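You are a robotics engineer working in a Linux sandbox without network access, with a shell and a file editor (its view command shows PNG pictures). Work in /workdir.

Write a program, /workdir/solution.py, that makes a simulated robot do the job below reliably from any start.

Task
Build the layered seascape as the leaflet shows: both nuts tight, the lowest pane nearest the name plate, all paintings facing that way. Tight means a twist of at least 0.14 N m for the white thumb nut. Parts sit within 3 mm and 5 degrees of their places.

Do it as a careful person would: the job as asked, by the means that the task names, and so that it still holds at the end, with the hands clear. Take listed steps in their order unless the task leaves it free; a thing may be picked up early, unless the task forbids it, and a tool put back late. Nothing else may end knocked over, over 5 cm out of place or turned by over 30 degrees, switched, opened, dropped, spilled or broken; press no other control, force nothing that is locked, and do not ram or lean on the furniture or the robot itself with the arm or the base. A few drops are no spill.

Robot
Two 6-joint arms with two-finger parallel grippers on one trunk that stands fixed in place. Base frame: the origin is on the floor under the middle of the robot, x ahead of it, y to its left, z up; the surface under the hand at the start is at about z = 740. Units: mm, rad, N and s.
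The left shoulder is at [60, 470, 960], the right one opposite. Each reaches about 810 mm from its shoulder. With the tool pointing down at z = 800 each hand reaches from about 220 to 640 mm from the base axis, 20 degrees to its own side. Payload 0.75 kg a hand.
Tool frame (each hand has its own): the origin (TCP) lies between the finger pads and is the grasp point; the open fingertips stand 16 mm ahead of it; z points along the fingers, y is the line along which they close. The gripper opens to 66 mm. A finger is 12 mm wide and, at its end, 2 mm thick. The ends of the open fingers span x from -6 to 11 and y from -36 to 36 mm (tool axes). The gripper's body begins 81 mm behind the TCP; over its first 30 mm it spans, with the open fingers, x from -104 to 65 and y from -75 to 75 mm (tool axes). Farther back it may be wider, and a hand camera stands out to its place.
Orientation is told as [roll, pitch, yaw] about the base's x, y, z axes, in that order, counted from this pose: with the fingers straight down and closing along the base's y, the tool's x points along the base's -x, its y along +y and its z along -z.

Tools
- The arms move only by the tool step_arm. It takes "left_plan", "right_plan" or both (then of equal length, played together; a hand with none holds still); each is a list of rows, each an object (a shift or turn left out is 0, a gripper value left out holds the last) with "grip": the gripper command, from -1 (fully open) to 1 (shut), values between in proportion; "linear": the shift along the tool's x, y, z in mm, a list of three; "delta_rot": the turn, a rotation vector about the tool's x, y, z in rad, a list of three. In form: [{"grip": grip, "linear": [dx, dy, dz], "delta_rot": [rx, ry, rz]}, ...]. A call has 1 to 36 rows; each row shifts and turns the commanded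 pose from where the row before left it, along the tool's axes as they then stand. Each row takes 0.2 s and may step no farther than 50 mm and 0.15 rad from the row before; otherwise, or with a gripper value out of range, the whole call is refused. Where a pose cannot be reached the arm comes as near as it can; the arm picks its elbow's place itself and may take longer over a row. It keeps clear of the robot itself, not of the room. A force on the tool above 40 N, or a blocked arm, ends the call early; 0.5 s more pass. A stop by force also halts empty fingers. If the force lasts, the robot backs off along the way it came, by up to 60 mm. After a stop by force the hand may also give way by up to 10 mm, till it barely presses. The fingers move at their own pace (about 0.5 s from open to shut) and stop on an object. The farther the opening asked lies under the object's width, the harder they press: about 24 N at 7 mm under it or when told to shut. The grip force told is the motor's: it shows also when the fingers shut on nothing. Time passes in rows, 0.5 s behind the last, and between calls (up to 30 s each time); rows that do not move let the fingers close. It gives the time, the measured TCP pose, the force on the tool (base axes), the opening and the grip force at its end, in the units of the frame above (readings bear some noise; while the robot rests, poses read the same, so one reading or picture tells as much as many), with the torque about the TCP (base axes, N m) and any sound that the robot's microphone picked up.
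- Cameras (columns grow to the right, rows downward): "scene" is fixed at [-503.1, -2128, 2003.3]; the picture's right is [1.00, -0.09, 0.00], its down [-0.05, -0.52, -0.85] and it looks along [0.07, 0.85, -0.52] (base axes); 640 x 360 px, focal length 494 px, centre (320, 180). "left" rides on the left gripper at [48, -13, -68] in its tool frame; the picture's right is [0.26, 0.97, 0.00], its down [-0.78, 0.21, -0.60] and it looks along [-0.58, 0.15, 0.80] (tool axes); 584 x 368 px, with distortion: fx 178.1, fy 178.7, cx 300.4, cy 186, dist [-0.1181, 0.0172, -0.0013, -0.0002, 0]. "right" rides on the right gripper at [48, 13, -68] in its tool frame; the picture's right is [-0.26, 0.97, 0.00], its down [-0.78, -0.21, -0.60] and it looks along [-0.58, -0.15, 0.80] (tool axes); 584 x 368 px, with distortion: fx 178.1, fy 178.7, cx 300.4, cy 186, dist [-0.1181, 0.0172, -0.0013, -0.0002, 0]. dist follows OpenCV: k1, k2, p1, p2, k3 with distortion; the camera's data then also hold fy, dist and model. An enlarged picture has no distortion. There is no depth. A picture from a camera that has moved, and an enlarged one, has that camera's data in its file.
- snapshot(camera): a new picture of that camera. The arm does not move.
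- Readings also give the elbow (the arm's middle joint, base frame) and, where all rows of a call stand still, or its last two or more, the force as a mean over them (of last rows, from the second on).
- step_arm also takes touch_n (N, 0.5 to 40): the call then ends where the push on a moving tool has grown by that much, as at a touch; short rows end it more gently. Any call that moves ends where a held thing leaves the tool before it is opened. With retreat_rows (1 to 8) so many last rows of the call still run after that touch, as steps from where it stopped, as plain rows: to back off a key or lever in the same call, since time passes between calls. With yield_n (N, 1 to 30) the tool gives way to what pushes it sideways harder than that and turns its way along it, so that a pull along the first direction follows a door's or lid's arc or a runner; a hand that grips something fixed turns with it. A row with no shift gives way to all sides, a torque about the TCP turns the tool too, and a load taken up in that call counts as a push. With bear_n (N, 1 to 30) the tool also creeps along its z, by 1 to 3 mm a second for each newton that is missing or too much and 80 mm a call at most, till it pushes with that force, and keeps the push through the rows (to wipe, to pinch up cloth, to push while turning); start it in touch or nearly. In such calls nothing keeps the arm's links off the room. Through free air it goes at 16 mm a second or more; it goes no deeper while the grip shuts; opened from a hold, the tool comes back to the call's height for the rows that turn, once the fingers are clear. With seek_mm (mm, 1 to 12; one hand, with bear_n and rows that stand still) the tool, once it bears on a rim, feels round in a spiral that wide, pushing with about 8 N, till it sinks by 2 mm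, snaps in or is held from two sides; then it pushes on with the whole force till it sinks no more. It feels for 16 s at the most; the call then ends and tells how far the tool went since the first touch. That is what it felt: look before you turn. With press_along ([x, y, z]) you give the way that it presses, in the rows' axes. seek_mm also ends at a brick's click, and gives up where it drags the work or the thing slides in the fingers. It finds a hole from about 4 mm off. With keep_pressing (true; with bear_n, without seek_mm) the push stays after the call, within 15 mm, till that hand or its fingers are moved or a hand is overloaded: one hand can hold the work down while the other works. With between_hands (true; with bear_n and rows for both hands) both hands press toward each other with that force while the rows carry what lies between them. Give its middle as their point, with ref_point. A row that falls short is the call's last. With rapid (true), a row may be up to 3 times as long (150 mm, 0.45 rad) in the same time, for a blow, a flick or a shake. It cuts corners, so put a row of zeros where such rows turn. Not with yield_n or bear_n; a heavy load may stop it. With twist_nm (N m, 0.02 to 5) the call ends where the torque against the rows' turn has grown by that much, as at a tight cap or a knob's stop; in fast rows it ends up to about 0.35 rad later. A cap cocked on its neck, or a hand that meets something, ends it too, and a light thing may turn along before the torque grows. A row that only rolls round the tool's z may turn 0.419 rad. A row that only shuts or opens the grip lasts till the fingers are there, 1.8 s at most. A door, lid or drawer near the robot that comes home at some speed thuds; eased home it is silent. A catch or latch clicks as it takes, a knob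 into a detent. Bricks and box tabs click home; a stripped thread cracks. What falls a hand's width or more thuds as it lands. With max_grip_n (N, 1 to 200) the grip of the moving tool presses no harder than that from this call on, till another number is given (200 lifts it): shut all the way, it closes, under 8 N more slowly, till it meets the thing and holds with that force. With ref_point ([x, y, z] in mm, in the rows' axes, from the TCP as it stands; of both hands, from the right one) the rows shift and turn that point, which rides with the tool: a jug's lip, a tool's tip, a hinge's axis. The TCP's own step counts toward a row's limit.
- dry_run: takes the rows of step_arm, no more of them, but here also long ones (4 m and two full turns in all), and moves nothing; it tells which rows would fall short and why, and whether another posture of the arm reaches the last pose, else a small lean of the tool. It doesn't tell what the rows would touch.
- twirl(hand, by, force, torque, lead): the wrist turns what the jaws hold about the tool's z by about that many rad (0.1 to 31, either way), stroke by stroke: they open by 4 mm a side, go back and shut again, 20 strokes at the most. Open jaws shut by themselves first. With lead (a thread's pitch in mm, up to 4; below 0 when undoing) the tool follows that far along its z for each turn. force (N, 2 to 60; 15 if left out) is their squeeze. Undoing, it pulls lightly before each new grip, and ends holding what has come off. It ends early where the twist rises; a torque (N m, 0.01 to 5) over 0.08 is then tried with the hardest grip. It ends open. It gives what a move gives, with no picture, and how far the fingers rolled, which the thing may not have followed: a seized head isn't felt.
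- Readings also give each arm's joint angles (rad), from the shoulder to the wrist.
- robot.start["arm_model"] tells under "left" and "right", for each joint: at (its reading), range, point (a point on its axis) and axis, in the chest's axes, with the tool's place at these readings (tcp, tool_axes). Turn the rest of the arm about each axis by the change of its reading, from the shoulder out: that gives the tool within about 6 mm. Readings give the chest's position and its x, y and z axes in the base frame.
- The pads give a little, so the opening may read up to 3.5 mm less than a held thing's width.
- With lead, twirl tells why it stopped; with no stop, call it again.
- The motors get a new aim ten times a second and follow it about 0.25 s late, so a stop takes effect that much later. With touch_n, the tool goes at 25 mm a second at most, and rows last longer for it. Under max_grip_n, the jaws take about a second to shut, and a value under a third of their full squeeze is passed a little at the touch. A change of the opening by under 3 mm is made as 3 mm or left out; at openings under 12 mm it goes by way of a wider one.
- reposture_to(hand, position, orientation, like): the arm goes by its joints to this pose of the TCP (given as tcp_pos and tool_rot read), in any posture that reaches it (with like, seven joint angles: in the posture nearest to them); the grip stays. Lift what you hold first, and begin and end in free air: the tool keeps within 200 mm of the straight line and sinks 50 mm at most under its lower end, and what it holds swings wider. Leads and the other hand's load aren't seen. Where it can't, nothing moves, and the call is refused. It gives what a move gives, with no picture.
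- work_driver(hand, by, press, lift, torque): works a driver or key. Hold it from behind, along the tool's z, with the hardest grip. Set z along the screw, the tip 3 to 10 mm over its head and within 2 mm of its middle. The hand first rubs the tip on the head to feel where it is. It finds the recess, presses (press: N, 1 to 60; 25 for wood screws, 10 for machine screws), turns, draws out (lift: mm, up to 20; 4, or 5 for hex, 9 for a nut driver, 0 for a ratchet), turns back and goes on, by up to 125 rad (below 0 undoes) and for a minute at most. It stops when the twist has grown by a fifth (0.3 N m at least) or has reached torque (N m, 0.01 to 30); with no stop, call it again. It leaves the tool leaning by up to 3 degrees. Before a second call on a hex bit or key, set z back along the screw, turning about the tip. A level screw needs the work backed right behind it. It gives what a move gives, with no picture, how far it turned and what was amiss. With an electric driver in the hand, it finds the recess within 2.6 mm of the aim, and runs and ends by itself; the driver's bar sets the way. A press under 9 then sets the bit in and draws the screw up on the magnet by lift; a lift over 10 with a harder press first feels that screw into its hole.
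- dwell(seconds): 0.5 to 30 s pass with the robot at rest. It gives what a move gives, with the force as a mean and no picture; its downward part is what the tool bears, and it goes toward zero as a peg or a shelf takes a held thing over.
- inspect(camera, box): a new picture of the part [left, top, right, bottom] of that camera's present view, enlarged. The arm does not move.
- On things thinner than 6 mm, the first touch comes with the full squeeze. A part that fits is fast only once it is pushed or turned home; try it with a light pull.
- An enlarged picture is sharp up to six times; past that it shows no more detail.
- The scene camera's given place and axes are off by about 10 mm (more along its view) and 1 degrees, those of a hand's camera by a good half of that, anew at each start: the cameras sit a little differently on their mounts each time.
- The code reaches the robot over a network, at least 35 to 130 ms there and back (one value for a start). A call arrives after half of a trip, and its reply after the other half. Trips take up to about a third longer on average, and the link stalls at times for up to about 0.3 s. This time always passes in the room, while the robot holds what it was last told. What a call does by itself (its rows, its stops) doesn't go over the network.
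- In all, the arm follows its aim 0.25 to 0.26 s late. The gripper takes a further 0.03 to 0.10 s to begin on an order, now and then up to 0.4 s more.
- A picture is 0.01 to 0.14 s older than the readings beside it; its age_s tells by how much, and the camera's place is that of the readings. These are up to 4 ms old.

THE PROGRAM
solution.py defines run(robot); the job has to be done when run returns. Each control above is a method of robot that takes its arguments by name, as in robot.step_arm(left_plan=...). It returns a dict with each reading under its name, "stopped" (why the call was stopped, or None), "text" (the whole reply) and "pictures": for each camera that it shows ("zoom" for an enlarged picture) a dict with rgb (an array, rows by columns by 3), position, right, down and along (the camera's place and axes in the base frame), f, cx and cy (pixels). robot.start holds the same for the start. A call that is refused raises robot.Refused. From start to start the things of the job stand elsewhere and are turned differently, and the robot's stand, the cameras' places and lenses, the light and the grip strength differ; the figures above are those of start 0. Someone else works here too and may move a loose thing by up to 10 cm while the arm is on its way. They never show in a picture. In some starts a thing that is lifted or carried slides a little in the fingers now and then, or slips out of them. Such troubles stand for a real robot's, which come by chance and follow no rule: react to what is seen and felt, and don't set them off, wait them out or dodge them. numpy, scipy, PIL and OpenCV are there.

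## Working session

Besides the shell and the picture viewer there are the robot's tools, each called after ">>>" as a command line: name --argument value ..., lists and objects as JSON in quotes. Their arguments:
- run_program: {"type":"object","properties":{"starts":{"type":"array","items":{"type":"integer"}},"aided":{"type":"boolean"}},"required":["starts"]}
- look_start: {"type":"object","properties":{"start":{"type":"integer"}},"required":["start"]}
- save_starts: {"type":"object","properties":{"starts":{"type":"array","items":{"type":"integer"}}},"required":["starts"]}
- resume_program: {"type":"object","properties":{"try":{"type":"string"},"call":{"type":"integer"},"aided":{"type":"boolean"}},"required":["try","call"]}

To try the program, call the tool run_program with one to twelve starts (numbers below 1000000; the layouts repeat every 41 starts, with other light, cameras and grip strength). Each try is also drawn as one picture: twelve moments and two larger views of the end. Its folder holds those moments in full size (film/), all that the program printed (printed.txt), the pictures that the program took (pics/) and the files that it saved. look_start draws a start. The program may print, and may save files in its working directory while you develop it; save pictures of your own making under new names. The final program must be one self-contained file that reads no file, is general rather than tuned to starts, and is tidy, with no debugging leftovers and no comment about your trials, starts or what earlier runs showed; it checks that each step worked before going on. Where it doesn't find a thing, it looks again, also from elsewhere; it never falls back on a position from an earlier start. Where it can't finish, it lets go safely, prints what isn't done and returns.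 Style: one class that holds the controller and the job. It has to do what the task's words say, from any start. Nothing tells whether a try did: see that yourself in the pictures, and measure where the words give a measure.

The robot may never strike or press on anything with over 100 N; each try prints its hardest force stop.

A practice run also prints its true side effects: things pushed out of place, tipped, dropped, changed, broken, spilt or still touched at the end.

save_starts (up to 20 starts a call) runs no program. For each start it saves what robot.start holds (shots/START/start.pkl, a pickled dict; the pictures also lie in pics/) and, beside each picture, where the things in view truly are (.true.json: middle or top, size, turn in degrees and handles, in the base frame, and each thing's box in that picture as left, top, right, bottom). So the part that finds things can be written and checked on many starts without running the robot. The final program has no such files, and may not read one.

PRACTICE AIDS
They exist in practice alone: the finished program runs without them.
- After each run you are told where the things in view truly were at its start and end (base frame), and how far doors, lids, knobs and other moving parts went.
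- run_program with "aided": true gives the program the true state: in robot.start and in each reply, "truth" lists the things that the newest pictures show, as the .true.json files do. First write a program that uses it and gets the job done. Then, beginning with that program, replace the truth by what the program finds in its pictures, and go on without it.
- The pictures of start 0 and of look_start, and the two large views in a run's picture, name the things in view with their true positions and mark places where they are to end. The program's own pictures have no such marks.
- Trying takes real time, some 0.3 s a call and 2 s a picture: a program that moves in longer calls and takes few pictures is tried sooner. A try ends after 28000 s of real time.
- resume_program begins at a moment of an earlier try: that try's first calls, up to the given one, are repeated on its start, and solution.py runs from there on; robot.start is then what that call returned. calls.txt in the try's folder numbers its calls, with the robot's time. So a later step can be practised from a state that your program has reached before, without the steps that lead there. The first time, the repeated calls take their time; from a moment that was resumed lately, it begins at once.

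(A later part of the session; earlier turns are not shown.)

```bash
cd /workdir && cat src/a_geom.py src/b_shapes.py
```

```text
"""Builds the layered seascape: light bar, rails, thumb nuts, then the panes.

The hand cameras fit edge models of the parts. One Kalman filter holds the
errors of both arms and the poses of all parts, so that every picture also
calibrates the arm that took it. Units are mm and rad; poses are 4 x 4
matrices, and the geometry helpers work on stacks of them.
"""
import itertools
from types import SimpleNamespace as Record

import cv2
import numpy as np
from numpy import degrees, pi, radians
from numpy.linalg import inv, norm
from scipy.spatial import ConvexHull, KDTree
from scipy.spatial.transform import Rotation

X, Y, Z = np.eye(3)
SIDE = {"left": 1, "right": -1}
OTHER = {"left": "right", "right": "left"}
DOWN = np.diag([-1.0, 1, -1, 1])            # the tool at roll = pitch = yaw = 0
FLOOR = 750.0                               # top of the felt board
TABLE = 740.0


# ---------------------------------------------------------------- geometry

def pose(turn=(0, 0, 0), shift=(0, 0, 0)):
    """The pose with this rotation vector and this position."""
    turn, shift = np.broadcast_arrays(np.asarray(turn, float), np.asarray(shift, float))
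    M = np.zeros(turn.shape[:-1] + (4, 4))
    M[..., :3, :3] = Rotation.from_rotvec(turn.reshape(-1, 3).copy()).as_matrix().reshape(turn.shape + (3,))
    M[..., :3, 3], M[..., 3, 3] = shift, 1
    return M


def spin(axis, angle):
    return pose(np.multiply.outer(angle, axis))


def move(shift):
    return pose(shift=shift)


def twist(M):
    """Rotation vector and position of a pose, as six numbers."""
    turn = Rotation.from_matrix(M[..., :3, :3].reshape(-1, 3, 3)).as_rotvec()
    return np.concatenate([turn.reshape(M.shape[:-2] + (3,)), M[..., :3, 3]], -1)


def untwist(t):
    return pose(t[..., :3], t[..., 3:])


def adjoint(M):
    """Turns a small twist about the frame M into one about the frame that M is given in."""
    turn = M[:3, :3]
    return np.block([[turn, np.zeros((3, 3))], [np.cross(M[:3, 3], turn, axis=0), turn]])


def carry(M, points):
    """Points moved by a pose."""
    return np.asarray(points, float) @ np.swapaxes(M[..., :3, :3], -1, -2) + (
        M[..., None, :3, 3] if np.ndim(points) > 1 else M[..., :3, 3])


def yaw_of(M):
    return np.arctan2(M[..., 1, 0], M[..., 0, 0])


def wrap(angle):
    return (angle + pi) % (2 * pi) - pi


def flat(x, y, yaw, z=FLOOR):
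    """The pose of a thing that stands upright."""
    return pose(np.multiply.outer(yaw, Z), np.stack(np.broadcast_arrays(x, y, z), -1))


def line(a, b, step=20):
    """Poses from just after a to b, along a straight line."""
    way = twist(inv(a) @ b)
    count = 1 + int(max(norm(way[3:]), 150 * norm(way[:3])) / step)
    return a @ untwist(np.outer(np.arange(1, count + 1) / count, way))


def reading_pose(reply, hand):
    turn = Rotation.from_euler("xyz", reply[hand + "_tool_rot"]).as_rotvec()
    return pose(turn, reply[hand + "_tcp_pos"]) @ DOWN


# ---------------------------------------------------------------- the arms

AIM_LOW = np.array([-3.04, -1.8, 0.25, -3.04, 0.05, -3.04])
AIM_HIGH = np.array([3.04, 1.215, 3.09, 3.04, 2.19, 3.04])
JOINT_LOW = np.array([-2.0, -1.7, 0.2, -3.0, 0.3, -3.0])            # what plans keep to
JOINT_HIGH = np.array([2.6, 1.19, 2.9, 3.0, 2.16, 3.0])
JOINT_FRICTION = np.array([2.5, 8.0, 7.5, 2.6, 4.5, 3.0]) / 1000
JOINT_GIVE = np.array([0, -3.1, -1.7, -10.0, -6.0, 0]) / 1000       # rad per N m of weight
WORTH_TURNING = np.array([0.7, 2.5, 2.0, 1.5, 1.5, 1.5]) / 1000     # least move for which a joint reverses
REACH = 598.0                               # shoulder to wrist
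UPPER_ARM = np.array([59.55, 0, 300])


def shoulder(hand):
    return np.array([60.0, 470 * SIDE[hand], 960])


def links(hand, q):
    """The frames of the six joints, and last that of the tool."""
    axes = (-SIDE[hand] * Z, Y, Y) + (-SIDE[hand] * Z, Y, -SIDE[hand] * Z)
    steps = (shoulder(hand), 0 * Z, UPPER_ARM, 300 * Z, 0 * Z, 0 * Z)
    frames = [np.eye(4)]
    for k, (axis, step) in enumerate(zip(axes, steps)):
        frames.append(frames[-1] @ pose(np.multiply.outer(q[..., k], axis), step))
    return frames[1:] + [frames[-1] @ move(200 * Z)], axes


def forward(hand, q):
    return links(hand, q)[0][-1]


def stretch(hand, M):
    """Distance from the shoulder to the wrist."""
    return norm(M[..., :3, 3] - 200 * M[..., :3, 2] - shoulder(hand), axis=-1)


def backward(hand, M):
    """Joint angles for a tool pose, elbow up."""
    wrist = M[..., :3, 3] - 200 * M[..., :3, 2] - shoulder(hand)
    upper, crook = norm(UPPER_ARM), np.arctan2(UPPER_ARM[0], UPPER_ARM[2])
    bend = np.arccos(np.clip((norm(wrist, axis=-1) ** 2 - upper ** 2 - 9e4) / (600 * upper), -1, 1))
    bearing = np.arctan2(wrist[..., 1], wrist[..., 0])
    slope = (np.arctan2(norm(wrist[..., :2], axis=-1), wrist[..., 2])
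             - np.arctan2(300 * np.sin(bend), upper + 300 * np.cos(bend)))
    W = spin(Y, -slope - bend) @ spin(Z, -bearing) @ M
    side = SIDE[hand]
    return np.stack([-side * bearing, slope - crook, bend + crook,
                     -side * np.arctan2(W[..., 1, 2], W[..., 0, 2]),
                     np.arccos(np.clip(W[..., 2, 2], -1, 1)),
                     -side * np.arctan2(W[..., 2, 1], -W[..., 2, 0])], -1)


def weight_torques(hand, q):
    """Torque (N m) of the arm's own weight about each joint."""
    frames, axes = links(hand, q)
    masses = ((1, 0.8, UPPER_ARM * 0.6), (2, 0.7, 170 * Z), (5, 0.9, 90 * Z))
    total = np.zeros(np.shape(q))
    for link, mass, centre in masses:
        point = carry(frames[link], centre)
        for k in range(1, min(link, 4) + 1):
            lever = np.cross(point - frames[k][..., :3, 3], -9.8e-3 * mass * Z)
            total[..., k] += ((frames[k][..., :3, :3] @ axes[k]) * lever).sum(-1)
    return total


def within_reach(hand, M):
    """The pose, drawn level toward the shoulder as far as the arm's length asks."""
    wrist = M[:3, 3] - 200 * M[:3, 2] - shoulder(hand)
    share = np.sqrt(max(REACH ** 2 - wrist[2] ** 2, 0)) / norm(wrist[:2])
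    return move(min(share - 1, 0) * wrist * [1, 1, 0]) @ M


def rows_between(hand, a, b, pace=1.0):
    """Rows of step_arm that take the aim from one set of joint angles to another."""
    poses = forward(hand, np.linspace(a, b, 9))
    steps = twist(inv(poses[:-1]) @ poses[1:])
    size = max(norm(steps[:, :3], axis=1).max() / 0.14, norm(steps[:, 3:], axis=1).max() / 46) * 8
    poses = forward(hand, np.linspace(a, b, int(size / pace) + 2))
    return [{"delta_rot": step[:3].tolist(), "linear": step[3:].tolist()}
            for step in twist(inv(poses[:-1]) @ poses[1:])]


def grip_for(opening):
    return float(np.clip(1 - opening / 33, -1, 1))


# ---------------------------------------------------------------- shapes

def box(x0, x1, y0, y1, z0, z1):
    return np.array(list(itertools.product((x0, x1), (y0, y1), (z0, z1))), float)


def rod(x, y, *rings, sides=16):
    """A solid of revolution from its (radius, height) rings."""
    angles = np.arange(sides) * 2 * pi / sides
    return np.array([[x + r * np.cos(a), y + r * np.sin(a), z] for r, z in rings for a in angles])


def planes_of(corners):
    planes = ConvexHull(corners).equations
    return planes[np.unique(np.round(planes, 4) + 0.0, axis=0, return_index=True)[1]]


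def edge_samples(a, b, left, right, step):
    """Rows of point, stretch of edge, and the normals on its two sides."""
    count = max(1, round(norm(b - a) / step))
    return [np.r_[a + (b - a) * (k + 0.5) / count, (b - a) / count, left, right] for k in range(count)]


def model(solids, marks=(), step=2.5, coarse=None):
    """The edges of a union of convex solids, and of marks drawn on level faces.

    The coarse boxes stand for the shape where it hides or hinders something.
    """
    hulls = [planes_of(corners) for corners in solids]
    rows, owner = [], []
    for number, corners in enumerate(solids):
        hull = ConvexHull(corners)
        normals = hull.equations[:, :3]
        for face, corner in itertools.product(range(len(normals)), range(3)):
            beside = hull.neighbors[face, corner]
            if beside > face and normals[face] @ normals[beside] < 0.9999:
                ends = corners[np.delete(hull.simplices[face], corner)]
                rows += edge_samples(*ends, normals[face], normals[beside], step)
        owner += [number] * (len(rows) - len(owner))
    rows, owner = np.array(rows), np.array(owner)
    angles = (np.arange(24)[:, None] + 0.37) * pi / 12
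    across = np.cross(rows[:, 3:6] / norm(rows[:, 3:6], axis=1)[:, None], rows[:, 6:9])
    probes = rows[:, None, :3] + 0.1 * (np.cos(angles) * rows[:, None, 6:9] + np.sin(angles) * across[:, None])
    inside = np.array([(probes @ h[:, :3].T + h[:, 3] < 1e-6).all(2) for h in hulls])
    filled = inside.any(0).sum(1)
    joint = filled > inside[owner, np.arange(len(rows))].sum(1)
    rows[joint, 6:] = 0
    rows = list(rows[~joint | ((filled != 12) & (filled < 23))])
    for outline in marks:
        for a, b in zip(outline, np.roll(outline, -1, 0)):
            rows += edge_samples(a, b, Z, Z, step)
    rows = np.array(rows)
    bend = (rows[:, 6:9] * rows[:, 9:]).sum(1)
    coarse = coarse or [np.vstack(solids)]
    return Record(points=rows[:, :3], along=rows[:, 3:6], left=rows[:, 6:9], right=rows[:, 9:],
                  smooth=(bend > 0.9) & (bend < 0.9999), hulls=hulls,
                  corners=coarse[0], middle=(coarse[0].min(0) + coarse[0].max(0)) / 2,
                  outer=[planes_of(c) for c in coarse], cloud=np.vstack([cloud(c, 2.4 * step) for c in coarse]))


def joined(shape, part, M):
    """The shape with a part fixed to it at M."""
    turn, back = M[:3, :3].T, inv(M)
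    rows = dict(points=carry(M, part.points), cloud=carry(M, part.cloud), smooth=part.smooth,
                along=part.along @ turn, left=part.left @ turn, right=part.right @ turn)
    more = {name: np.concatenate([getattr(shape, name), values]) for name, values in rows.items()}
    for name in ("hulls", "outer"):
        more[name] = getattr(shape, name) + [planes @ back for planes in getattr(part, name)]
    return Record(**{**vars(shape), **more})


def cloud(corners, step):
    """Points all over the faces of a box."""
    low, high = corners.min(0), corners.max(0)
    grid = np.array(list(itertools.product(*(np.linspace(a, b, 2 + int((b - a) / step)) for a, b in zip(low, high)))))
    return grid[((grid == low) | (grid == high)).any(1)]


def hidden(hulls, eye, points):
    """Which points lie behind one of these convex solids."""
    rays = points - eye
    length = norm(rays, axis=1)
    result = np.zeros(len(points), bool)
    for planes in hulls:
        slope = rays @ planes[:, :3].T / length[:, None]
        meet = -(planes[:, :3] @ eye + planes[:, 3] + 0.05) / np.where(abs(slope) < 1e-9, 1e-9, slope)
        leave = np.minimum(np.where(slope >= 0, meet, np.inf).min(1), length - 0.4)
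        result |= np.where(slope < 0, meet, 0).max(1) < leave
    return result


DECK = 22.0                                 # top of the base
CHANNEL_FLOOR = 13.2
PIN_Y = 71.6
STUD_TOP = 56.0
RAIL_HOLE_Y = 6.0
RAIL_HEIGHT = 26.0
NOTCH_FLOOR = 9.0
PITCH = 22.0                                # from notch to notch
PANES = {"sand": 50, "surf": 62, "wave": 74, "boat": 86, "lighthouse": 98, "hill": 110, "sunset": 122}
HOLDERS = [(-200, -275), (-215, 275), (-90, -275), (-130, 275), (-45, 275), (25, -295), (47, 295)]


def base_model():
    """The base, which stands on low feet; its name plate is on the face toward -x."""
    solids, pins = [box(-92, 92, -92, 92, 2.8, CHANNEL_FLOOR)], []
    for s in (1, -1):
        solids += [box(-92, 92, 11.7 * s, 92 * s, CHANNEL_FLOOR, DECK),
                   box(75.8 * s, 92 * s, -11.7, 11.7, CHANNEL_FLOOR, DECK)]
        pins += [rod(x, PIN_Y * s, (3, DECK), (3, DECK + 12.6), (1.9, DECK + 14.2)) for x in (-66, 66)]
        pins.append(rod(0, PIN_Y * s, (2.7, DECK), (2.7, STUD_TOP - 0.8), (1.9, STUD_TOP)))
    return model(solids + pins, coarse=[box(-92, 92, -92, 92, 0, DECK)] + pins)


def rail_model():
    """A rail; its notches open toward -y."""
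    solids = [box(-86, 86, -4.9, 17, 0, RAIL_HEIGHT), box(-86, 86, -16.5, -4.9, 0, NOTCH_FLOOR)]
    tooth = [(8, NOTCH_FLOOR), (8, RAIL_HEIGHT - 4.1), (6.2, RAIL_HEIGHT + 0.06)]
    for middle in (np.arange(8) - 3.5) * PITCH:
        solids.append(np.array([[middle + x * s, y, z] for x, z in tooth for s in (1, -1) for y in (-16.5, -4.9)]))
    return model(solids, [rod(x, RAIL_HOLE_Y, (3.5, RAIL_HEIGHT)) for x in (-66, 0, 66)])


def bar_model():
    lamp = np.array([[-3.2, -3.7, 16], [3.2, -3.7, 16], [3.2, 3.7, 16], [-3.2, 3.7, 16]])
    return model([box(-74.7, 74.7, -10.8, 10.8, 0.2, 15.4)], [lamp + 21.1 * k * X for k in range(-3, 4)],
                 coarse=[box(-75, 75, -11, 11, 0, 16)])


def nut_model():
    """A thumb nut, its open end down. Only its top has a sharp rim."""
    shape = model([rod(0, 0, (7.9, 0), (7.9, 3.1), sides=32),
                   rod(0, 0, (7.9, 3.1), (10.35, 5.3), (10.35, 16.6), (9.1, 18), sides=32)])
    shape.smooth = shape.points[:, 2] < 17.9
    return shape


def pane_model(height):
    """A pane; its painting faces -y."""
    return model([box(-60, 60, -2.5, 2.5, 0, height)])


def board_model():
    """The felt of the board with the pairs of strips that hold the panes."""
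    strips = [box(x + 3.1 * s, x + 10.9 * s, y - 35, y + 35, 0, 11.7) for x, y in HOLDERS for s in (1, -1)]
    return model([box(-273, 273, -378.5, 378.5, -0.5, 0)] + strips, step=4, coarse=strips)


def leaflet_model():
    """The leaflet on its stand; z runs up the sheet."""
    return model([box(0, 12, -210, 210, 0, 300)], step=8)


LEAFLET_ON_BOARD = pose(radians(28) * Y, 76 * X)


def finger_corners(side, opening):
    """The wedge of a finger and the bulge behind it, in the tool frame."""
    waist = [[-13.8, 3.4, -20], [12, 3.4, -20], [15.7, 19, -20], [-12, 19, -20]]
    wedge = np.vstack([box(-1, 9, 0, 1.7, 16.2, 16.2), waist])
    bulge = np.vstack([waist, box(-27, 29, 5, 31, -76, -40)])
    return [(corners + opening / 2 * Y) * [1, side, 1] for corners in (wedge, bulge)]


# The hand in the tool frame: slide, both cameras, wrist.
HAND_SOLIDS = [box(-22, 26, -77, 77, -102, -76), box(20, 66, -26, 26, -92, -64),
               box(-114, -40, -24, 24, -137, -90), box(-42, 42, -42, 42, -245, -102)]
HAND_CLOUD = np.vstack([cloud(corners, 20) for corners in HAND_SOLIDS + [box(-25, 25, -60, 60, -76, 16)]])
PINCH = np.array([3.0, 0, 9])               # where the pads bear


def hand_solids(opening):
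    return finger_corners(1, opening) + finger_corners(-1, opening) + HAND_SOLIDS


def grasps(offsets, heights, turns, leans):
    """Tool poses in a thing's frame. The jaws close level; an upright tool is centred on its own axis."""
    offset, height, turn, lean = (a.ravel() for a in np.meshgrid(offsets, heights, turns, radians(leans)))
    pinch = PINCH - np.outer(lean == 0, PINCH * X)
    return move(np.outer(offset, X) + np.outer(height, Z)) @ spin(Z, turn) @ spin(Y, lean) @ DOWN @ move(-pinch)


def fingers_model(opening):
    """The outlines of the two fingertips."""
    shape = model([finger_corners(side, opening)[0] for side in (1, -1)], step=1.5)
    shape.smooth[:] = True
    near_tip = shape.points[:, 2] > -10
    for field in ("points", "along", "left", "right", "smooth"):
        setattr(shape, field, getattr(shape, field)[near_tip])
    return shape


# ---------------------------------------------------------------- pictures

CLEAR_RAY = np.array([-0.17, 0, 0.985])     # the middle of what a hand camera sees beside the fingers


def project(view, points, lens):
    """Pixels of points given in the camera's frame; lens holds the errors of focal length and centre."""
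    xy = points[..., :2] / np.maximum(points[..., 2:], 1e-3)
    r2 = np.minimum((xy * xy).sum(-1, keepdims=True), 25)
    k1, k2, p1, p2, k3 = view.dist
    a, b = xy[..., :1], xy[..., 1:]
    xy = xy * (1 + r2 * (k1 + r2 * (k2 + r2 * k3))) + np.concatenate(
        [2 * p1 * a * b + p2 * (r2 + 2 * a * a), p1 * (r2 + 2 * b * b) + 2 * p2 * a * b], -1)
    return (xy * (1 + lens[..., :1]) + lens[..., 1:]) * view.focal + view.centre


def sample(image, pixels):
    return cv2.remap(image, pixels[..., 0].astype(np.float32), pixels[..., 1].astype(np.float32),
                     cv2.INTER_LINEAR, borderMode=cv2.BORDER_REPLICATE)


def in_sight(view, points, lens, blockers):
    """Which points of the camera's frame the picture shows."""
    pixels = project(view, points, lens)
    shown = (points[:, 2] > 15) & (pixels > 3).all(1) & (pixels < np.array(view.image.shape[1::-1]) - 4).all(1)
    for hulls, M in blockers:
        back = inv(M)
        shown[shown] = ~hidden(hulls, back[:3, 3], carry(back, points[shown]))
    return shown


def visible_edges(view, shape, M, lens, blockers):
    """The shape's edges in the picture, and how each moves across itself with the pose and the lens."""
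    eye = inv(M)[:3, 3]
    left, right = (((eye - shape.points) * normals).sum(1) >= 0 for normals in (shape.left, shape.right))
    pick = np.flatnonzero(np.where(shape.smooth, left != right, left | right))
    pick = pick[in_sight(view, carry(M, shape.points[pick]), lens, blockers)]
    pick = pick[~hidden(shape.hulls, eye, shape.points[pick])]
    if len(pick) < 8:
        return None
    points = shape.points[pick]
    pixels = project(view, carry(M, points), lens)
    along = project(view, carry(M, points + shape.along[pick]), lens) - pixels
    length = norm(along, axis=1) + 1e-9
    normal = along[:, ::-1] * [1, -1] / length[:, None]
    nudges = np.diag([1e-5] * 3 + [1e-3] * 3 + [1e-5] * 3)
    moved = project(view, carry(M @ untwist(nudges[:, :6]), points), lens + nudges[:, None, 6:])
    return Record(pixels=pixels, normal=normal, weight=np.minimum(length, 6) / 6, pick=pick,
                  slope=((moved - pixels) * normal).sum(2).T / nudges.diagonal())


def edge_peaks(view, edges, reach):
    """Offsets and strengths of the best few picture edges across each model edge."""
    offsets = np.arange(-reach - 1.5, reach + 1.51, 0.5)
    across = edges.pixels[:, None] + offsets[:, None] * edges.normal[:, None]
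    along = (edges.normal[:, ::-1] * [1, -1])[:, None]
    profile = sum(sample(view.image, across + k * along) for k in (-1.5, -0.5, 0.5, 1.5)) / 4
    change = norm(profile[:, 4:] - profile[:, :-4], axis=2)
    before, here, after = change[:, :-2], change[:, 1:-1], change[:, 2:]
    contrast = here / (profile[:, 3:-3].mean(2) + 70)
    strength = np.where((here > before) & (here >= after), np.clip((contrast - 0.025) / 0.12, 0, 1), 0)
    offset = offsets[3:-3] + 0.25 * (before - after) / np.minimum(before - 2 * here + after, -1e-6)
    best = np.argsort(-(strength > 0).astype(float) * contrast, axis=1)[:, :3 + int(reach / 8)]
    return np.take_along_axis(offset, best, 1), np.take_along_axis(strength, best, 1)


def fit_edges(view, shape, M, lens, spread, blockers):
    """Fits a shape expected at M in the camera's frame; spread is the covariance of pose and lens.

    Gives the pose and lens found, the share of the edges that the picture
    bears out, and what the picture alone tells about the nine numbers.
    """
    rng = np.random.default_rng(0)
    prior = inv(spread)
    gone = np.zeros(9)
    for width, starts in ((1.0, 80), (0.3, 24), (0.0, 1), (0.0, 1)):
        edges = visible_edges(view, shape, M, lens, blockers)
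        if edges is None:
            return None
        J = edges.slope
        doubt = width * np.percentile(np.sqrt((J @ spread * J).sum(1)), 80)
        reach = np.clip(round(3 * doubt), 3, 50)
        offset, strength = edge_peaks(view, edges, reach)
        steps = rng.standard_normal((starts, 9)) @ np.linalg.cholesky(spread).T * width
        steps[0] = 0
        for scale in np.geomspace(np.clip(doubt / 2, 1.2, 8), 1.0, 8 if width else 3):
            miss = offset - (steps @ J.T)[:, :, None]
            pull = strength / (1 + (miss / scale) ** 2) ** 2
            miss = np.take_along_axis(miss, pull.argmax(2)[..., None], 2)[..., 0]
            pull = pull.max(2) * edges.weight / scale ** 2
            information = (pull[..., None] * J).transpose(0, 2, 1) @ J
            push = (pull * miss) @ J
            step = np.linalg.solve(information + prior, (push - (steps + gone) @ prior)[..., None])[..., 0]
            steps += step
        miss = offset - (steps @ J.T)[:, :, None]
        support = (strength * np.exp(-(miss / 1.2) ** 2)).max(2) @ edges.weight
        best = np.argmax(support - 0.5 * ((steps + gone) @ prior * (steps + gone)).sum(1))
        M, lens, gone = M @ untwist(steps[best, :6]), lens + steps[best, 6:], gone + steps[best]
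    return Record(pose=M, lens=lens, share=support[0] / edges.weight.sum(), size=edges.weight.sum(),
                  information=information[0], push=push[0] - information[0] @ step[0],
                  surprise=np.sqrt(gone @ prior @ gone))


CELL = 2.5                                  # of the top view of the table
GRID = np.stack(np.meshgrid(np.arange(170, 850, CELL), np.arange(-520, 680, CELL), indexing="ij"), -1)


def warmth(logs):
    return logs[..., 0] - logs[..., 2]


def whiteness(logs):
    return logs[..., 2] - 0.5 * abs(warmth(logs) - 0.1)


def brownness(logs):
    return 0.7 * warmth(logs) - logs[..., 1]


def patches(feature, known, size, gap, yaws, count):
    """Rectangles in a top view where the feature is higher than on all four sides: (contrast, x, y, yaw)."""
    side = int(norm(feature.shape)) + 1
    half, rim = np.array(size) / 2 / CELL, 3
    best, best_yaw = np.full(feature.shape, -9.0), np.zeros(feature.shape)
    for yaw in yaws:
        turn = cv2.getRotationMatrix2D((feature.shape[1] / 2, feature.shape[0] / 2), -degrees(yaw), 1)
        turn[:, 2] += side / 2 - np.array(feature.shape[::-1]) / 2
        layers = cv2.warpAffine(np.dstack([feature * known, known, feature ** 2 * known]).astype(np.float32),
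                                turn, (side, side))
        inner = cv2.blur(layers, tuple(int(h * 0.85) * 2 + 1 for h in half[::-1]))
        mean = inner[..., 0] / (inner[..., 1] + 1e-6)
        rough = np.sqrt(np.maximum(inner[..., 2] / (inner[..., 1] + 1e-6) - mean ** 2, 0))
        steps = []
        for axis in (0, 1):
            kernel = [rim, rim]
            kernel[axis] = int(half[1 - axis]) * 2 + 1
            strip = cv2.blur(layers[..., :2], tuple(kernel))
            for sign in (1, -1):
                beside = np.roll(strip, sign * round(half[axis] + gap / CELL + rim / 2), axis)
                steps.append((mean * beside[..., 1] - beside[..., 0]) / np.maximum(beside[..., 1], 0.5))
        score = (np.min(steps, 0) + np.mean(steps, 0) - rough) / 2 * (inner[..., 1] > 0.5)
        score = cv2.warpAffine(score, turn, feature.shape[::-1], flags=cv2.WARP_INVERSE_MAP | cv2.INTER_LINEAR)
        best_yaw[score > best], best = yaw, np.maximum(best, score)
    found = []
    for _ in range(count):
        cell = np.unravel_index(best.argmax(), best.shape)
        found.append((best[cell], *GRID[cell], best_yaw[cell]))
        best[norm(GRID - GRID[cell], axis=2) < max(size) / 4 + 12] = -9
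    return found


def find_board(warm, known):
    """Where the felt's rim and the holders best fit a top view of warmth."""
    side = np.arange(-270.0, 100, 5)
    rims = [(np.c_[side, 0 * side + 380 * s], [0, s]) for s in (1, -1)]
    rims.append((np.c_[np.full(150, -275.0), np.linspace(-375, 375, 150)], [-1, 0]))
    rims += [(np.c_[np.full(12, x - 11.0), np.linspace(y - 25, y + 25, 12)], [1, 0]) for x, y in HOLDERS]
    warmer, colder = (np.vstack([points + 6 * s * np.array(way) for points, way in rims]) for s in (1, -1))
    warm = np.where(known, np.clip(warm, -0.1, 0.6), 0.25).astype(np.float32)
    best = (-np.inf,)
    for yaw in radians(np.arange(-30, 30.1, 1.5)):
        kernel = np.zeros((401, 401), np.float32)
        for points, sign in ((warmer, 1), (colder, -1)):
            np.add.at(kernel, tuple(np.round(points @ spin(Z, yaw)[:2, :2].T / CELL + 200).astype(int).T), sign)
        score = cv2.filter2D(warm, -1, cv2.GaussianBlur(kernel, (0, 0), 1), borderType=cv2.BORDER_REPLICATE)
        best = max(best, (score.max(), *GRID[np.unravel_index(score.argmax(), score.shape)], yaw))
    return flat(*best[1:])
```

```bash
cd /workdir && cat src/c_core.py src/d_motion.py
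```

```text
# Prior spread of an arm's errors: joint zeros, sag, shoulder, camera mount, lens, passing slack.
ARM_SPREAD = np.r_[[0.025] * 3, [0.035] * 2, 0.05, 0.002, 0.003, 0.02, 0.02, 0.004, 0.004, 2.0,
                   [0.01] * 3, [4.0] * 3, 0.01, 0.01, 0.01, 0.0012, 0.0015, 0.0015, [0.003] * 3]
ZEROS, SAG, ROOT, MOUNT, LENS, SLACK = (slice(a, b) for a, b in itertools.pairwise((0, 6, 10, 13, 19, 22, 28)))


# What no single fit is trusted beyond: turn, shift, lens (as variances).
FIT_FLOOR = np.array([0.0015] * 3 + [0.15] * 3 + [0.001] * 3) ** 2


def resting(M, shift, yaw):
    """Covariance of the pose of a thing that lies on something level."""
    return spread_about(inv(move(M[:3, 3])) @ M, [0.003, 0.003, yaw, shift, shift, 0.25])


def spread_about(M, deviations):
    """Covariance of a thing's pose M, from deviations about the axes of the frame that M is given in."""
    change = adjoint(inv(M)) * deviations
    return change @ change.T


IN_HOLDER = np.diag([0.012, 0.003, 0.005, 2.0, 0.5, 0.3]) ** 2
IN_SEAT = np.diag([0.004, 0.003, 0.004, 0.4, 0.4, 0.2]) ** 2
ASKEW = np.diag([0.04, 0.03, 0.01, 1.0, 1.0, 2.0]) ** 2    # of a thing that may have missed its seat
SLIP = np.array([0.003, 0.03, 0.003, 2.0, 0.15, 2.0])      # of a held thing, about the tool's axes

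# Where the left hand looks from: x, y, z, and in degrees its yaw and its lean ahead and outward.
SURVEY = ((310, 320, 1000, 0, 0, 0), (330, 200, 960, 70, 10, -20), (320, 120, 990, 20, 12, 0),
          (400, 130, 1000, -90, 0, 0), (440, 110, 980, -30, 25, -15), (600, 280, 1010, -90, 18, 0),
          (480, 330, 1010, -20, 5, 0))


HOVER = 35.0                                # the hand looks from this far over a grasp
SPREAD = 16.0                               # the jaws open this much wider than a thing
STROKE = 2.75                               # the wrist rolls this far to either side
NUT_TWIST = 0.14                            # N m

BAR_SEATS = flat(0, 0, np.array([0, pi]), CHANNEL_FLOOR)


def rail_seat(side):
    return flat(0, side * (PIN_Y - RAIL_HOLE_Y), (1 - side) * pi / 2, DECK)


def nut_seats(side):
    return flat(0, side * PIN_Y, np.arange(6) * pi / 3, DECK + RAIL_HEIGHT)


def pane_seat(number):
    return flat((number - 3) * PITCH, 0, -pi / 2, DECK + NOTCH_FLOOR)


# Ways into the seats, as rows of roll and pitch in degrees, shift, and height of the lowest corner.
# A tilted part enters with one corner, well inside, and then moves over to the walls beside that corner.
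BAR_WAY = ((10, 2.5, -2, 2, 12), (10, 2.5, -2, 2, 6.3), (10, 2.5, 1, -1, 6.3), (2, 0.5, 0.7, -0.7, 4.5), (0, 0, 0, 0, 2.5))
RAIL_WAY = ((0, 0, 0, 0, 37), (0, 0, 0, 0, 28), (0, 0, 0, 0, 17), (0, 0, 0, 0, 8), (0, 0, 0, 1, 0))
NUT_WAY = ((0, 0, 0, 0, 11), (0, 0, 0, 0, 7), (0, 0, 0, 0, 3.8))
PANE_WAY = ((0, 5, -2.5, 0, 20), (0, 5, -2.5, 0, 11.5), (0, 5, 2, 0, 11.5), (0, 1, 1.2, 0, 9), (0, 0, 0, 0, 1))


def ways_in(thing):
    """The thing's poses on its way in, in the frame of its seat: one way for each corner that may lead."""
    steps = np.array([np.multiply(thing.way, (y, x, x, y, 1)) for x in (1, -1) for y in (1, -1)], float)
    turns = pose(radians(steps[..., :3]) * [1, 1, 0])
    return move(steps[..., 2:] - carry(turns, thing.shape.corners)[..., 2:].min(-2) * Z) @ turns


def cramp(gap):
    """The cost of so little room round a hand."""
    return 0.6 * max(7 - gap, 0) + 5 * max(2 - gap, 0) if gap > -2 else np.inf


def upright_only(nut):
    """Rules out the grasps that can't spin the nut about its axis."""
    return np.where((nut.grasps[:, 2, 2] < -0.999) & (nut.grasps[:, 2, 3] < 22), 0, np.inf)


class SeascapeBuilder:
    """Controller and job."""

    def __init__(self, robot):
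        self.robot = robot
        self.reply = robot.start
        self.state = np.zeros(2 * len(ARM_SPREAD))
        self.cov = np.diag(np.tile(ARM_SPREAD, 2) ** 2)
        self.things = []
        self.arms = {}
        for number, hand in enumerate(SIDE):
            q = backward(hand, reading_pose(self.reply, hand))
            self.arms[hand] = Record(block=np.arange(len(ARM_SPREAD)) + number * len(ARM_SPREAD),
                                     q=q, slack_at=q, aim=q, way=np.zeros(6), trim=np.zeros((2, 6)),
                                     synced=False, held=None)
        for hand, arm in self.arms.items():
            arm.wide = self.view_of(hand, robot.start["pictures"][hand])
        leans, both_ways = np.arange(-56, 57, 8), (0, pi)
        self.base = self.add("base", base_model(), least_size=25, least_share=0.6, width=22,
                             grasps=grasps((-40, -20, 0, 20, 40), DECK + 9, both_ways, leans[2:-2]))
        self.board = self.add("board", board_model(), least_size=25, least_share=0.5)
        self.leaflet = self.add("leaflet", leaflet_model())
        self.bar = self.add("light bar", bar_model(), least_size=12, least_share=0.6, feature=whiteness, width=22,
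                            grasps=grasps((-40, -20, 0, 20, 40), 14.5, both_ways, leans), way=BAR_WAY)
        self.rails = [self.add("rail", rail_model(), least_size=15, least_share=0.52, feature=brownness, width=33.5,
                               grasps=grasps((-55, -33, -11, 11, 33, 55), (16, 23), both_ways, leans), way=RAIL_WAY)
                      for _ in range(2)]
        self.nuts = [self.add("nut", nut_model(), least_size=4, least_share=0.55, feature=whiteness, width=20.7,
                              grasps=grasps(0, (11, 16), np.arange(24) * pi / 12, leans), way=NUT_WAY) for _ in range(2)]
        self.panes = [self.add(name + " pane", pane_model(height), least_size=10, least_share=0.42, width=5,
                               grasps=grasps((-20, -10, 0, 10, 20), height - 13, both_ways, leans), way=PANE_WAY)
                      for name, height in PANES.items()]

    # ------------------------------------------------------------ estimation

    def bend(self, hand, q, errors):
        """How far the joints truly are from their readings."""
        sag = np.zeros(errors.shape[:-1] + (6,))
        sag[..., 1:5] = errors[..., SAG]
        return errors[..., ZEROS] + errors[..., SLACK] + sag * weight_torques(hand, q)

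    def root(self, hand, errors):
        lean = errors[..., ROOT]
        return pose(lean * [1, 1, 0], shoulder(hand) + lean * Z) @ move(-shoulder(hand))

    def tool(self, hand, q=None, state=None):
        """Where the tool truly is at these joint readings."""
        arm = self.arms[hand]
        q = arm.q if q is None else q
        errors = (self.state if state is None else state)[..., arm.block]
        return self.root(hand, errors) @ forward(hand, q + self.bend(hand, q, errors))

    def joints(self, hand, M):
        """The joint readings at which the tool truly is at M."""
        errors = self.state[self.arms[hand].block]
        q = backward(hand, inv(self.root(hand, errors)) @ M)
        return q - self.bend(hand, q, errors)

    def camera(self, view, state=None):
        state = self.state if state is None else state
        mount = untwist(state[..., self.arms[view.hand].block[MOUNT]])
        return self.tool(view.hand, view.q, state) @ view.mount @ mount

    def lens(self, view, state=None):
        return (self.state if state is None else state)[..., self.arms[view.hand].block[LENS]]

    def frame(self, carrier, state=None):
        """The pose of a hand or a thing; with None, of the room."""
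        state = self.state if state is None else state
        if carrier is None:
            return np.eye(4)
        if isinstance(carrier, str):
            return self.tool(carrier, state=state)
        return self.frame(carrier.carrier, state) @ carrier.pose @ untwist(state[..., carrier.block])

    def add(self, name, shape, **more):
        """A new thing, not yet found."""
        size = len(self.state)
        self.state, self.cov = np.pad(self.state, (0, 6)), np.pad(self.cov, (0, 6))
        thing = Record(name=name, shape=shape, block=np.arange(size, size + 6), carrier=None, pose=None, **more)
        self.things.append(thing)
        return thing

    def known(self, thing):
        return thing.pose is not None and (not isinstance(thing.carrier, Record) or self.known(thing.carrier))

    def put(self, thing, carrier, M, spread):
        """Forgets where the thing was: it is at M in its carrier's frame."""
        thing.carrier, thing.pose = carrier, M
        self.cov[thing.block] = self.cov[:, thing.block] = 0
        self.doubt(thing, spread)

    def doubt(self, thing, spread):
        self.cov[np.ix_(thing.block, thing.block)] += spread

    def expect(self, view, place, about=None):
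        """The pose in the camera's frame, the lens, and their slopes over the state.

        place gives the pose in the room for a stack of states.
        """
        states = self.state + 1e-5 * np.eye(len(self.state) + 1)[:, 1:]
        M = inv(self.camera(view, states)) @ place(states)
        values = np.c_[twist(inv(M[0] if about is None else about) @ M), self.lens(view, states)]
        return M[0], values[0], (values[1:] - values[0]).T / 1e-5

    def blockers(self, view, thing):
        """What may hide the thing, in the camera's frame."""
        back = inv(self.camera(view))
        result = [(other.shape.outer, back @ self.frame(other))
                  for other in self.things if other is not thing and self.known(other)]
        return result + [(hulls, back @ self.tool(hand, q)) for hand, q, hulls in view.hands]

    def sight(self, view, shape, place, blockers, more=0):
        """Fits a shape near where it is expected; more adds to the covariance of its pose."""
        self.attend(view.hand, view.q)
        M, values, slopes = self.expect(view, place)
        spread = slopes @ self.cov @ slopes.T + np.diag(FIT_FLOOR)
        spread[:6, :6] += more
        return fit_edges(view, shape, M, values[6:], spread, blockers)

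    def absorb(self, view, place, fit):
        """Kalman update with a fit."""
        soften = inv(np.eye(9) + fit.information * FIT_FLOOR)
        information, push = soften @ fit.information, soften @ fit.push
        before = self.state
        for _ in range(2):
            _, values, slopes = self.expect(view, place, fit.pose)
            miss = values - np.r_[np.zeros(6), fit.lens] + slopes @ (before - self.state)
            gain = self.cov @ slopes.T @ inv(np.eye(9) + information @ slopes @ self.cov @ slopes.T)
            self.state = before + gain @ (push - information @ miss)
        self.cov -= gain @ information @ slopes @ self.cov
        self.cov = (self.cov + self.cov.T) / 2
        for thing in self.things:
            if thing.pose is not None:
                thing.pose = thing.pose @ untwist(self.state[thing.block])
            self.state[thing.block] = 0

    def see(self, view, thing, motion=None):
        """Takes in what the picture tells of the thing. False if it isn't there, None if out of sight.

        motion is the covariance of a usual move since it was last seen; far less and far more are tried too.
        """
        def place(states):
            return self.frame(thing, states)
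        blockers, best = self.blockers(view, thing), None
        for level, more in enumerate([0] if motion is None else [0.01 * motion, motion, 16 * motion]):
            fit = self.sight(view, thing.shape, place, blockers, more)
            if fit is None or fit.size < thing.least_size:
                continue
            merit = fit.share - 0.04 * level - 0.04 * max(fit.surprise - 3.5, 0)
            if best is None or merit > best[0]:
                best = merit, fit, more
        if best is None:
            return None
        if best[0] < thing.least_share:
            return False
        self.doubt(thing, best[2])
        self.absorb(view, place, best[1])
        return True

    def see_fingers(self, view):
        """The fingertips show how the camera sits on the hand."""
        def place(states):
            return self.tool(view.hand, view.q, states)
        fit = self.sight(view, fingers_model(self.opening(view.hand)), place, [])
        if fit is not None and fit.share > 0.6:
            self.absorb(view, place, fit)

    def view_of(self, hand, picture):
        axes = np.eye(4)
        axes[:3] = np.array([picture[key] for key in ("right", "down", "along", "position")]).T
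        hands = [(name, arm.q, [planes_of(corners) - [0, 0, 0, 1 if name == hand else 4]
                                for corners in hand_solids(self.opening(name))[:4 if name == hand else None]])
                 for name, arm in self.arms.items()]
        return Record(hand=hand, q=self.arms[hand].q, image=picture["rgb"].astype(np.float32), hands=hands,
                      mount=inv(reading_pose(self.reply, hand)) @ untwist(twist(axes)),
                      focal=np.array([picture["f"], picture.get("fy", picture["f"])]),
                      centre=np.array([picture["cx"], picture["cy"]]) - 0.5,
                      dist=picture.get("dist", np.zeros(5)))

    def opening(self, hand):
        return self.reply[hand + "_opening"]

    def attend(self, hand, q):
        """Makes the arm's slack that of this posture: it changes as the arm moves."""
        arm = self.arms[hand]
        travel = abs(q - arm.slack_at).max()
        if travel > 0.002:
            slack, kept = arm.block[SLACK], 0.95 * np.exp(-travel / 0.6)
            self.state[slack] *= kept
            self.cov[slack] *= kept
            self.cov[:, slack] *= kept
            self.cov[slack, slack] += (1 - kept ** 2) * ARM_SPREAD[SLACK] ** 2
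            arm.slack_at = q

    def call(self, control, **arguments):
        reply = getattr(self.robot, control)(**arguments)
        if "left_tcp_pos" in reply:
            self.reply = reply
            for hand, arm in self.arms.items():
                arm.q = backward(hand, reading_pose(reply, hand))
                self.attend(hand, arm.q)
        return reply

    def photograph(self, hand, points=None):
        """A new picture: of the whole view, or enlarged round these points of the room."""
        arm = self.arms[hand]
        if points is None:
            return self.view_of(hand, self.call("snapshot", camera=hand)["pictures"][hand])
        wide = Record(**{**vars(arm.wide), "q": arm.q})
        pixels = project(wide, carry(inv(self.camera(wide)), points), self.lens(wide))
        size = np.array(wide.image.shape[1::-1])
        low, high = np.clip(pixels.min(0) - 8, 0, size), np.clip(pixels.max(0) + 8, 0, size)
        half = size * np.clip(((high - low) / size).max(), 0.2, 1) / 2
        middle = np.clip((low + high) / 2, half, size - half)
        part = [int(round(v)) for v in np.r_[middle - half, middle + half]]
        return self.view_of(hand, self.call("inspect", camera=hand, box=part)["pictures"]["zoom"])

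    # ------------------------------------------------------------ motion

    def lag(self, hand, q, way):
        """How far the aim must lead each joint, against its weight and its friction."""
        weight, trim = weight_torques(hand, q), self.arms[hand].trim
        friction = JOINT_FRICTION + 0.00155 * abs(weight) * [0, 1, 0, 0, 0, 0]
        return weight * JOINT_GIVE + way * friction + (trim[0] * (1 - way) + trim[1] * (1 + way)) / 2

    def aim_for(self, hand, q, way):
        return np.clip(q + self.lag(hand, q, way), AIM_LOW, AIM_HIGH)

    def sync(self, hand):
        """Sets the aim outright, in free air; rows only tell how it changes."""
        arm = self.arms[hand]
        aim = self.aim_for(hand, arm.q, 0)
        M = forward(hand, aim) @ DOWN
        try:
            reply = self.call("reposture_to", hand=hand, position=M[:3, 3].tolist(),
                              orientation=Rotation.from_matrix(M[:3, :3]).as_euler("xyz").tolist(),
                              like=list(self.reply[hand + "_joint angles"]))
        except self.robot.Refused:
            return
        arm.aim, arm.way, arm.synced = aim, np.zeros(6), not reply["stopped"]

    def play(self, hand, rows, aim, **options):
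        """Plays rows that end at this aim. False after a stop, which leaves the aim where the arm is."""
        arm = self.arms[hand]
        arm.aim = aim
        for first in range(0, len(rows), 36):
            stopped = self.call("step_arm", **{hand + "_plan": rows[first:first + 36]}, **options)["stopped"]
            if stopped:
                arm.aim, arm.way, arm.synced = arm.q, np.zeros(6), False
            if arm.held is not None and not self.holding(hand, arm.held):
                raise LookupError(f"the {arm.held.name} has left the fingers")
            if stopped:
                return False
        return True

    def drive(self, hand, path, pace=1.0, free=True, grip=None):
        """Moves through these joint readings. In free air, learns from where the arm comes to rest."""
        arm = self.arms[hand]
        q, aims = arm.q, [arm.aim]
        for target in path:
            way = np.where(abs(target - q) > WORTH_TURNING, np.sign(target - q), arm.way)
            if (way != arm.way)[1:3].any():
                aims.append(self.aim_for(hand, q, way))
            aims.append(self.aim_for(hand, target, way))
            q, arm.way = target, way
        rows = [row for a, b in itertools.pairwise(aims) for row in rows_between(hand, a, b, pace)]
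        if grip is not None:
            rows[0]["grip"] = grip
        arrived = self.play(hand, rows + [{}], aims[-1])
        if arrived and free:
            arm.trim += np.where([arm.way <= 0, arm.way > 0], 0.3, 0.1) * np.clip(q - arm.q, -0.02, 0.02)
        return arrived

    def glide(self, hand, poses, **options):
        """Moves the tool through these poses, straight from each to the next."""
        path = np.vstack([line(a, b) for a, b in itertools.pairwise([self.tool(hand), *poses])])
        return self.drive(hand, self.joints(hand, path), **options)

    def lower(self, hand, goal):
        """A short step that may meet something; false if the tool stays above the goal."""
        return self.glide(hand, [goal], pace=0.3, free=False) and (self.tool(hand) - goal)[2, 3] < 3.5

    def obstacles(self, *skip):
        """Points on all things that stand on the table or the base, but these."""
        return np.vstack([np.empty((0, 3))] + [
            carry(self.frame(thing), thing.shape.cloud) for thing in self.things
            if self.known(thing) and not isinstance(thing.carrier, str) and not any(thing is s for s in skip)])

    def around(self, hand):
        """Points on everything that this hand must not touch on its way."""
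        other = self.arms[OTHER[hand]]
        load = [] if other.held is None else [carry(other.held.pose, other.held.shape.cloud)]
        return np.vstack([self.obstacles(), carry(self.tool(OTHER[hand]), np.vstack([HAND_CLOUD] + load))])

    def ground(self, points):
        """Height of the felt or the table under these points; far from the board, of what may stand there."""
        if not self.known(self.board):
            return FLOOR + 130 + 0 * points[..., 0]
        beyond = (abs(carry(inv(self.frame(self.board)), points)[..., :2]) - [275, 380]).max(-1)
        return np.where(beyond < 0, FLOOR, TABLE + np.clip(beyond - 60, 0, 60))

    def clearance(self, tools, opening, points, load=None):
        """Least gap round a hand at each of these poses; load holds the corners of what it carries."""
        solids = hand_solids(opening) + ([] if load is None else [load])
        corners = carry(tools, np.vstack(solids))
        gaps = (corners[..., 2] - self.ground(corners)).min(1) + 5
        hulls = [planes_of(corners).astype(np.float32) for corners in solids]
        for number, tool in enumerate(tools):
            local = carry(inv(tool), points).astype(np.float32)
            local = local[(abs(local[:, :2]) < 160).all(1) & (local[:, 2] < 170)]
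            for planes in hulls:
                gaps[number] = (planes[:, :3] @ local.T + planes[:, 3:]).max(0).min(initial=gaps[number])
        return gaps

    def travel(self, hand, goal, grip=None):
        """Goes to a pose in free air, over whatever is in the way."""
        if not self.arms[hand].synced:
            self.sync(hand)
        held = self.arms[hand].held
        load = None if held is None else carry(held.pose, held.shape.corners)
        opening = self.opening(hand) if grip is None else max(self.opening(hand), 33 * (1 - grip))
        start, points, best = self.tool(hand), self.around(hand), (-np.inf, None)
        for rise in (None, 0, 25, 50, 80, 110, 150, 200):
            if rise is None:
                path = self.joints(hand, np.array([goal]))
            else:
                top = max(start[2, 3], goal[2, 3]) + rise
                up, down = (within_reach(hand, move((top - M[2, 3]) * Z) @ M) for M in (start, goal))
                path = self.joints(hand, np.vstack([line(start, up, 60), [down], line(down, goal, 60)]))
            dense = np.vstack([np.linspace(a, b, 2 + int(abs(b - a).max() / 0.04))
                               for a, b in itertools.pairwise([self.arms[hand].q, *path])])
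            gaps = self.clearance(self.tool(hand, dense), opening, points, load)
            moved = np.r_[0, np.cumsum(norm(np.diff(self.tool(hand, dense)[:, :3, 3], axis=0), axis=1))]
            wanted = np.minimum(18, np.minimum(gaps[0] + 0.1 * moved, gaps[-1] + 0.1 * (moved[-1] - moved)) - 2)
            if (gaps - wanted).min() > best[0]:
                best = (gaps - wanted).min(), path
            if best[0] >= 0:
                break
        return self.drive(hand, best[1], pace=1.0 if held is None else 0.8, grip=grip)

    def withdraw(self, hand):
        """Takes the hand out of the other one's way."""
        rest = flat(300, 330 * SIDE[hand], 0, 1000) @ DOWN
        if norm(self.tool(hand)[:3, 3] - rest[:3, 3]) > 30:
            self.travel(hand, rest)

    def grip(self, hand, opening):
        """Sets the opening; 0 is the full squeeze."""
        self.play(hand, [{"grip": grip_for(opening)}], self.arms[hand].aim)

    def roll(self, hand, goal, opening=None, **options):
        """Turns the last joint alone to this roll. Before a new opening, the other joints are set at rest."""
        arm = self.arms[hand]
        aim, rows = arm.aim, []
        if opening is not None:
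            aim, arm.way = self.aim_for(hand, arm.q, 0), np.zeros(6)
            rows = rows_between(hand, arm.aim, aim) + [{"grip": grip_for(opening)}]
        angle = goal + SIDE[hand] * aim[5]
        count = int(abs(angle) / 0.41) + 1
        rows += [{"delta_rot": [0, 0, angle / count]}] * count
        return self.play(hand, rows, np.r_[aim[:5], -SIDE[hand] * goal], **options)

    def twist_felt(self, hand):
        """The torque against a clockwise roll."""
        return -reading_pose(self.reply, hand)[:3, 2] @ self.reply[hand + "_moment"]

    def wound_back(self, hand, M):
        """The turn about the upright that leaves a tool at M a full stroke to roll."""
        return spin(Z, STROKE - SIDE[hand] * self.joints(hand, M)[5])

    def lookout(self, target, distance, toward):
        """An empty hand and a pose from which its camera sees this point, looking about that way."""
        leans = radians([[x, y, 0] for x in range(-60, 61, 12) for y in range(-60, 61, 12) if np.hypot(x, y) < 65])
        turns = (pose(leans)[:, None] @ spin(Z, np.arange(12) * pi / 6) @ DOWN).reshape(-1, 4, 4)
        turns, ranges = np.tile(turns, (3, 1, 1)), np.repeat([1, 1.3, 1.7], len(turns))
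        rays = carry(turns, CLEAR_RAY)
        eyes = target - distance * ranges[:, None] * rays
        blocked = np.zeros(len(eyes), bool)
        for thing in filter(self.known, self.things):
            back = inv(self.frame(thing))
            blocked |= hidden(thing.shape.outer, carry(back, target), carry(back, eyes)) & ~hidden(
                thing.shape.outer, carry(back, target), carry(back, target - rays))
        options, points = [], self.obstacles()
        for hand, arm in self.arms.items():
            tools = move(eyes - carry(turns, arm.wide.mount[:3, 3])) @ turns
            cost = (self.effort(hand, tools) + 0.4 * norm(backward(hand, tools) - arm.q, axis=1) + 3 * ranges
                    + 6 * norm(rays - toward / norm(toward), axis=1) + np.where(blocked, np.inf, 0))
            for batch in np.argsort(cost)[:600].reshape(-1, 20) if arm.held is None else ():
                free = batch[np.isfinite(cost[batch]) & (self.clearance(tools[batch], 66, points) > 20)]
                if len(free):
                    options.append((cost[free[0]], hand, tools[free[0]]))
                    break
        return min(options, key=lambda option: option[0])[1:] if options else None

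    def view_from(self, target, distance, toward=-Z, points=None):
        """Takes the camera of an empty hand to where it sees this point, and gives its picture."""
        found = self.lookout(target, distance, toward)
        if found is None:
            return None
        hand, tool = found
        self.make_room(hand, tool)
        self.travel(hand, tool, grip=-1)
        return self.photograph(hand, points)

    def make_room(self, hand, tool):
        """Withdraws the other hand if it is near this one's way."""
        other = self.tool(OTHER[hand])[:3, 3]
        if min(SIDE[hand] * (M[1, 3] - other[1]) for M in (tool, self.tool(hand))) < 300:
            self.withdraw(OTHER[hand])
```

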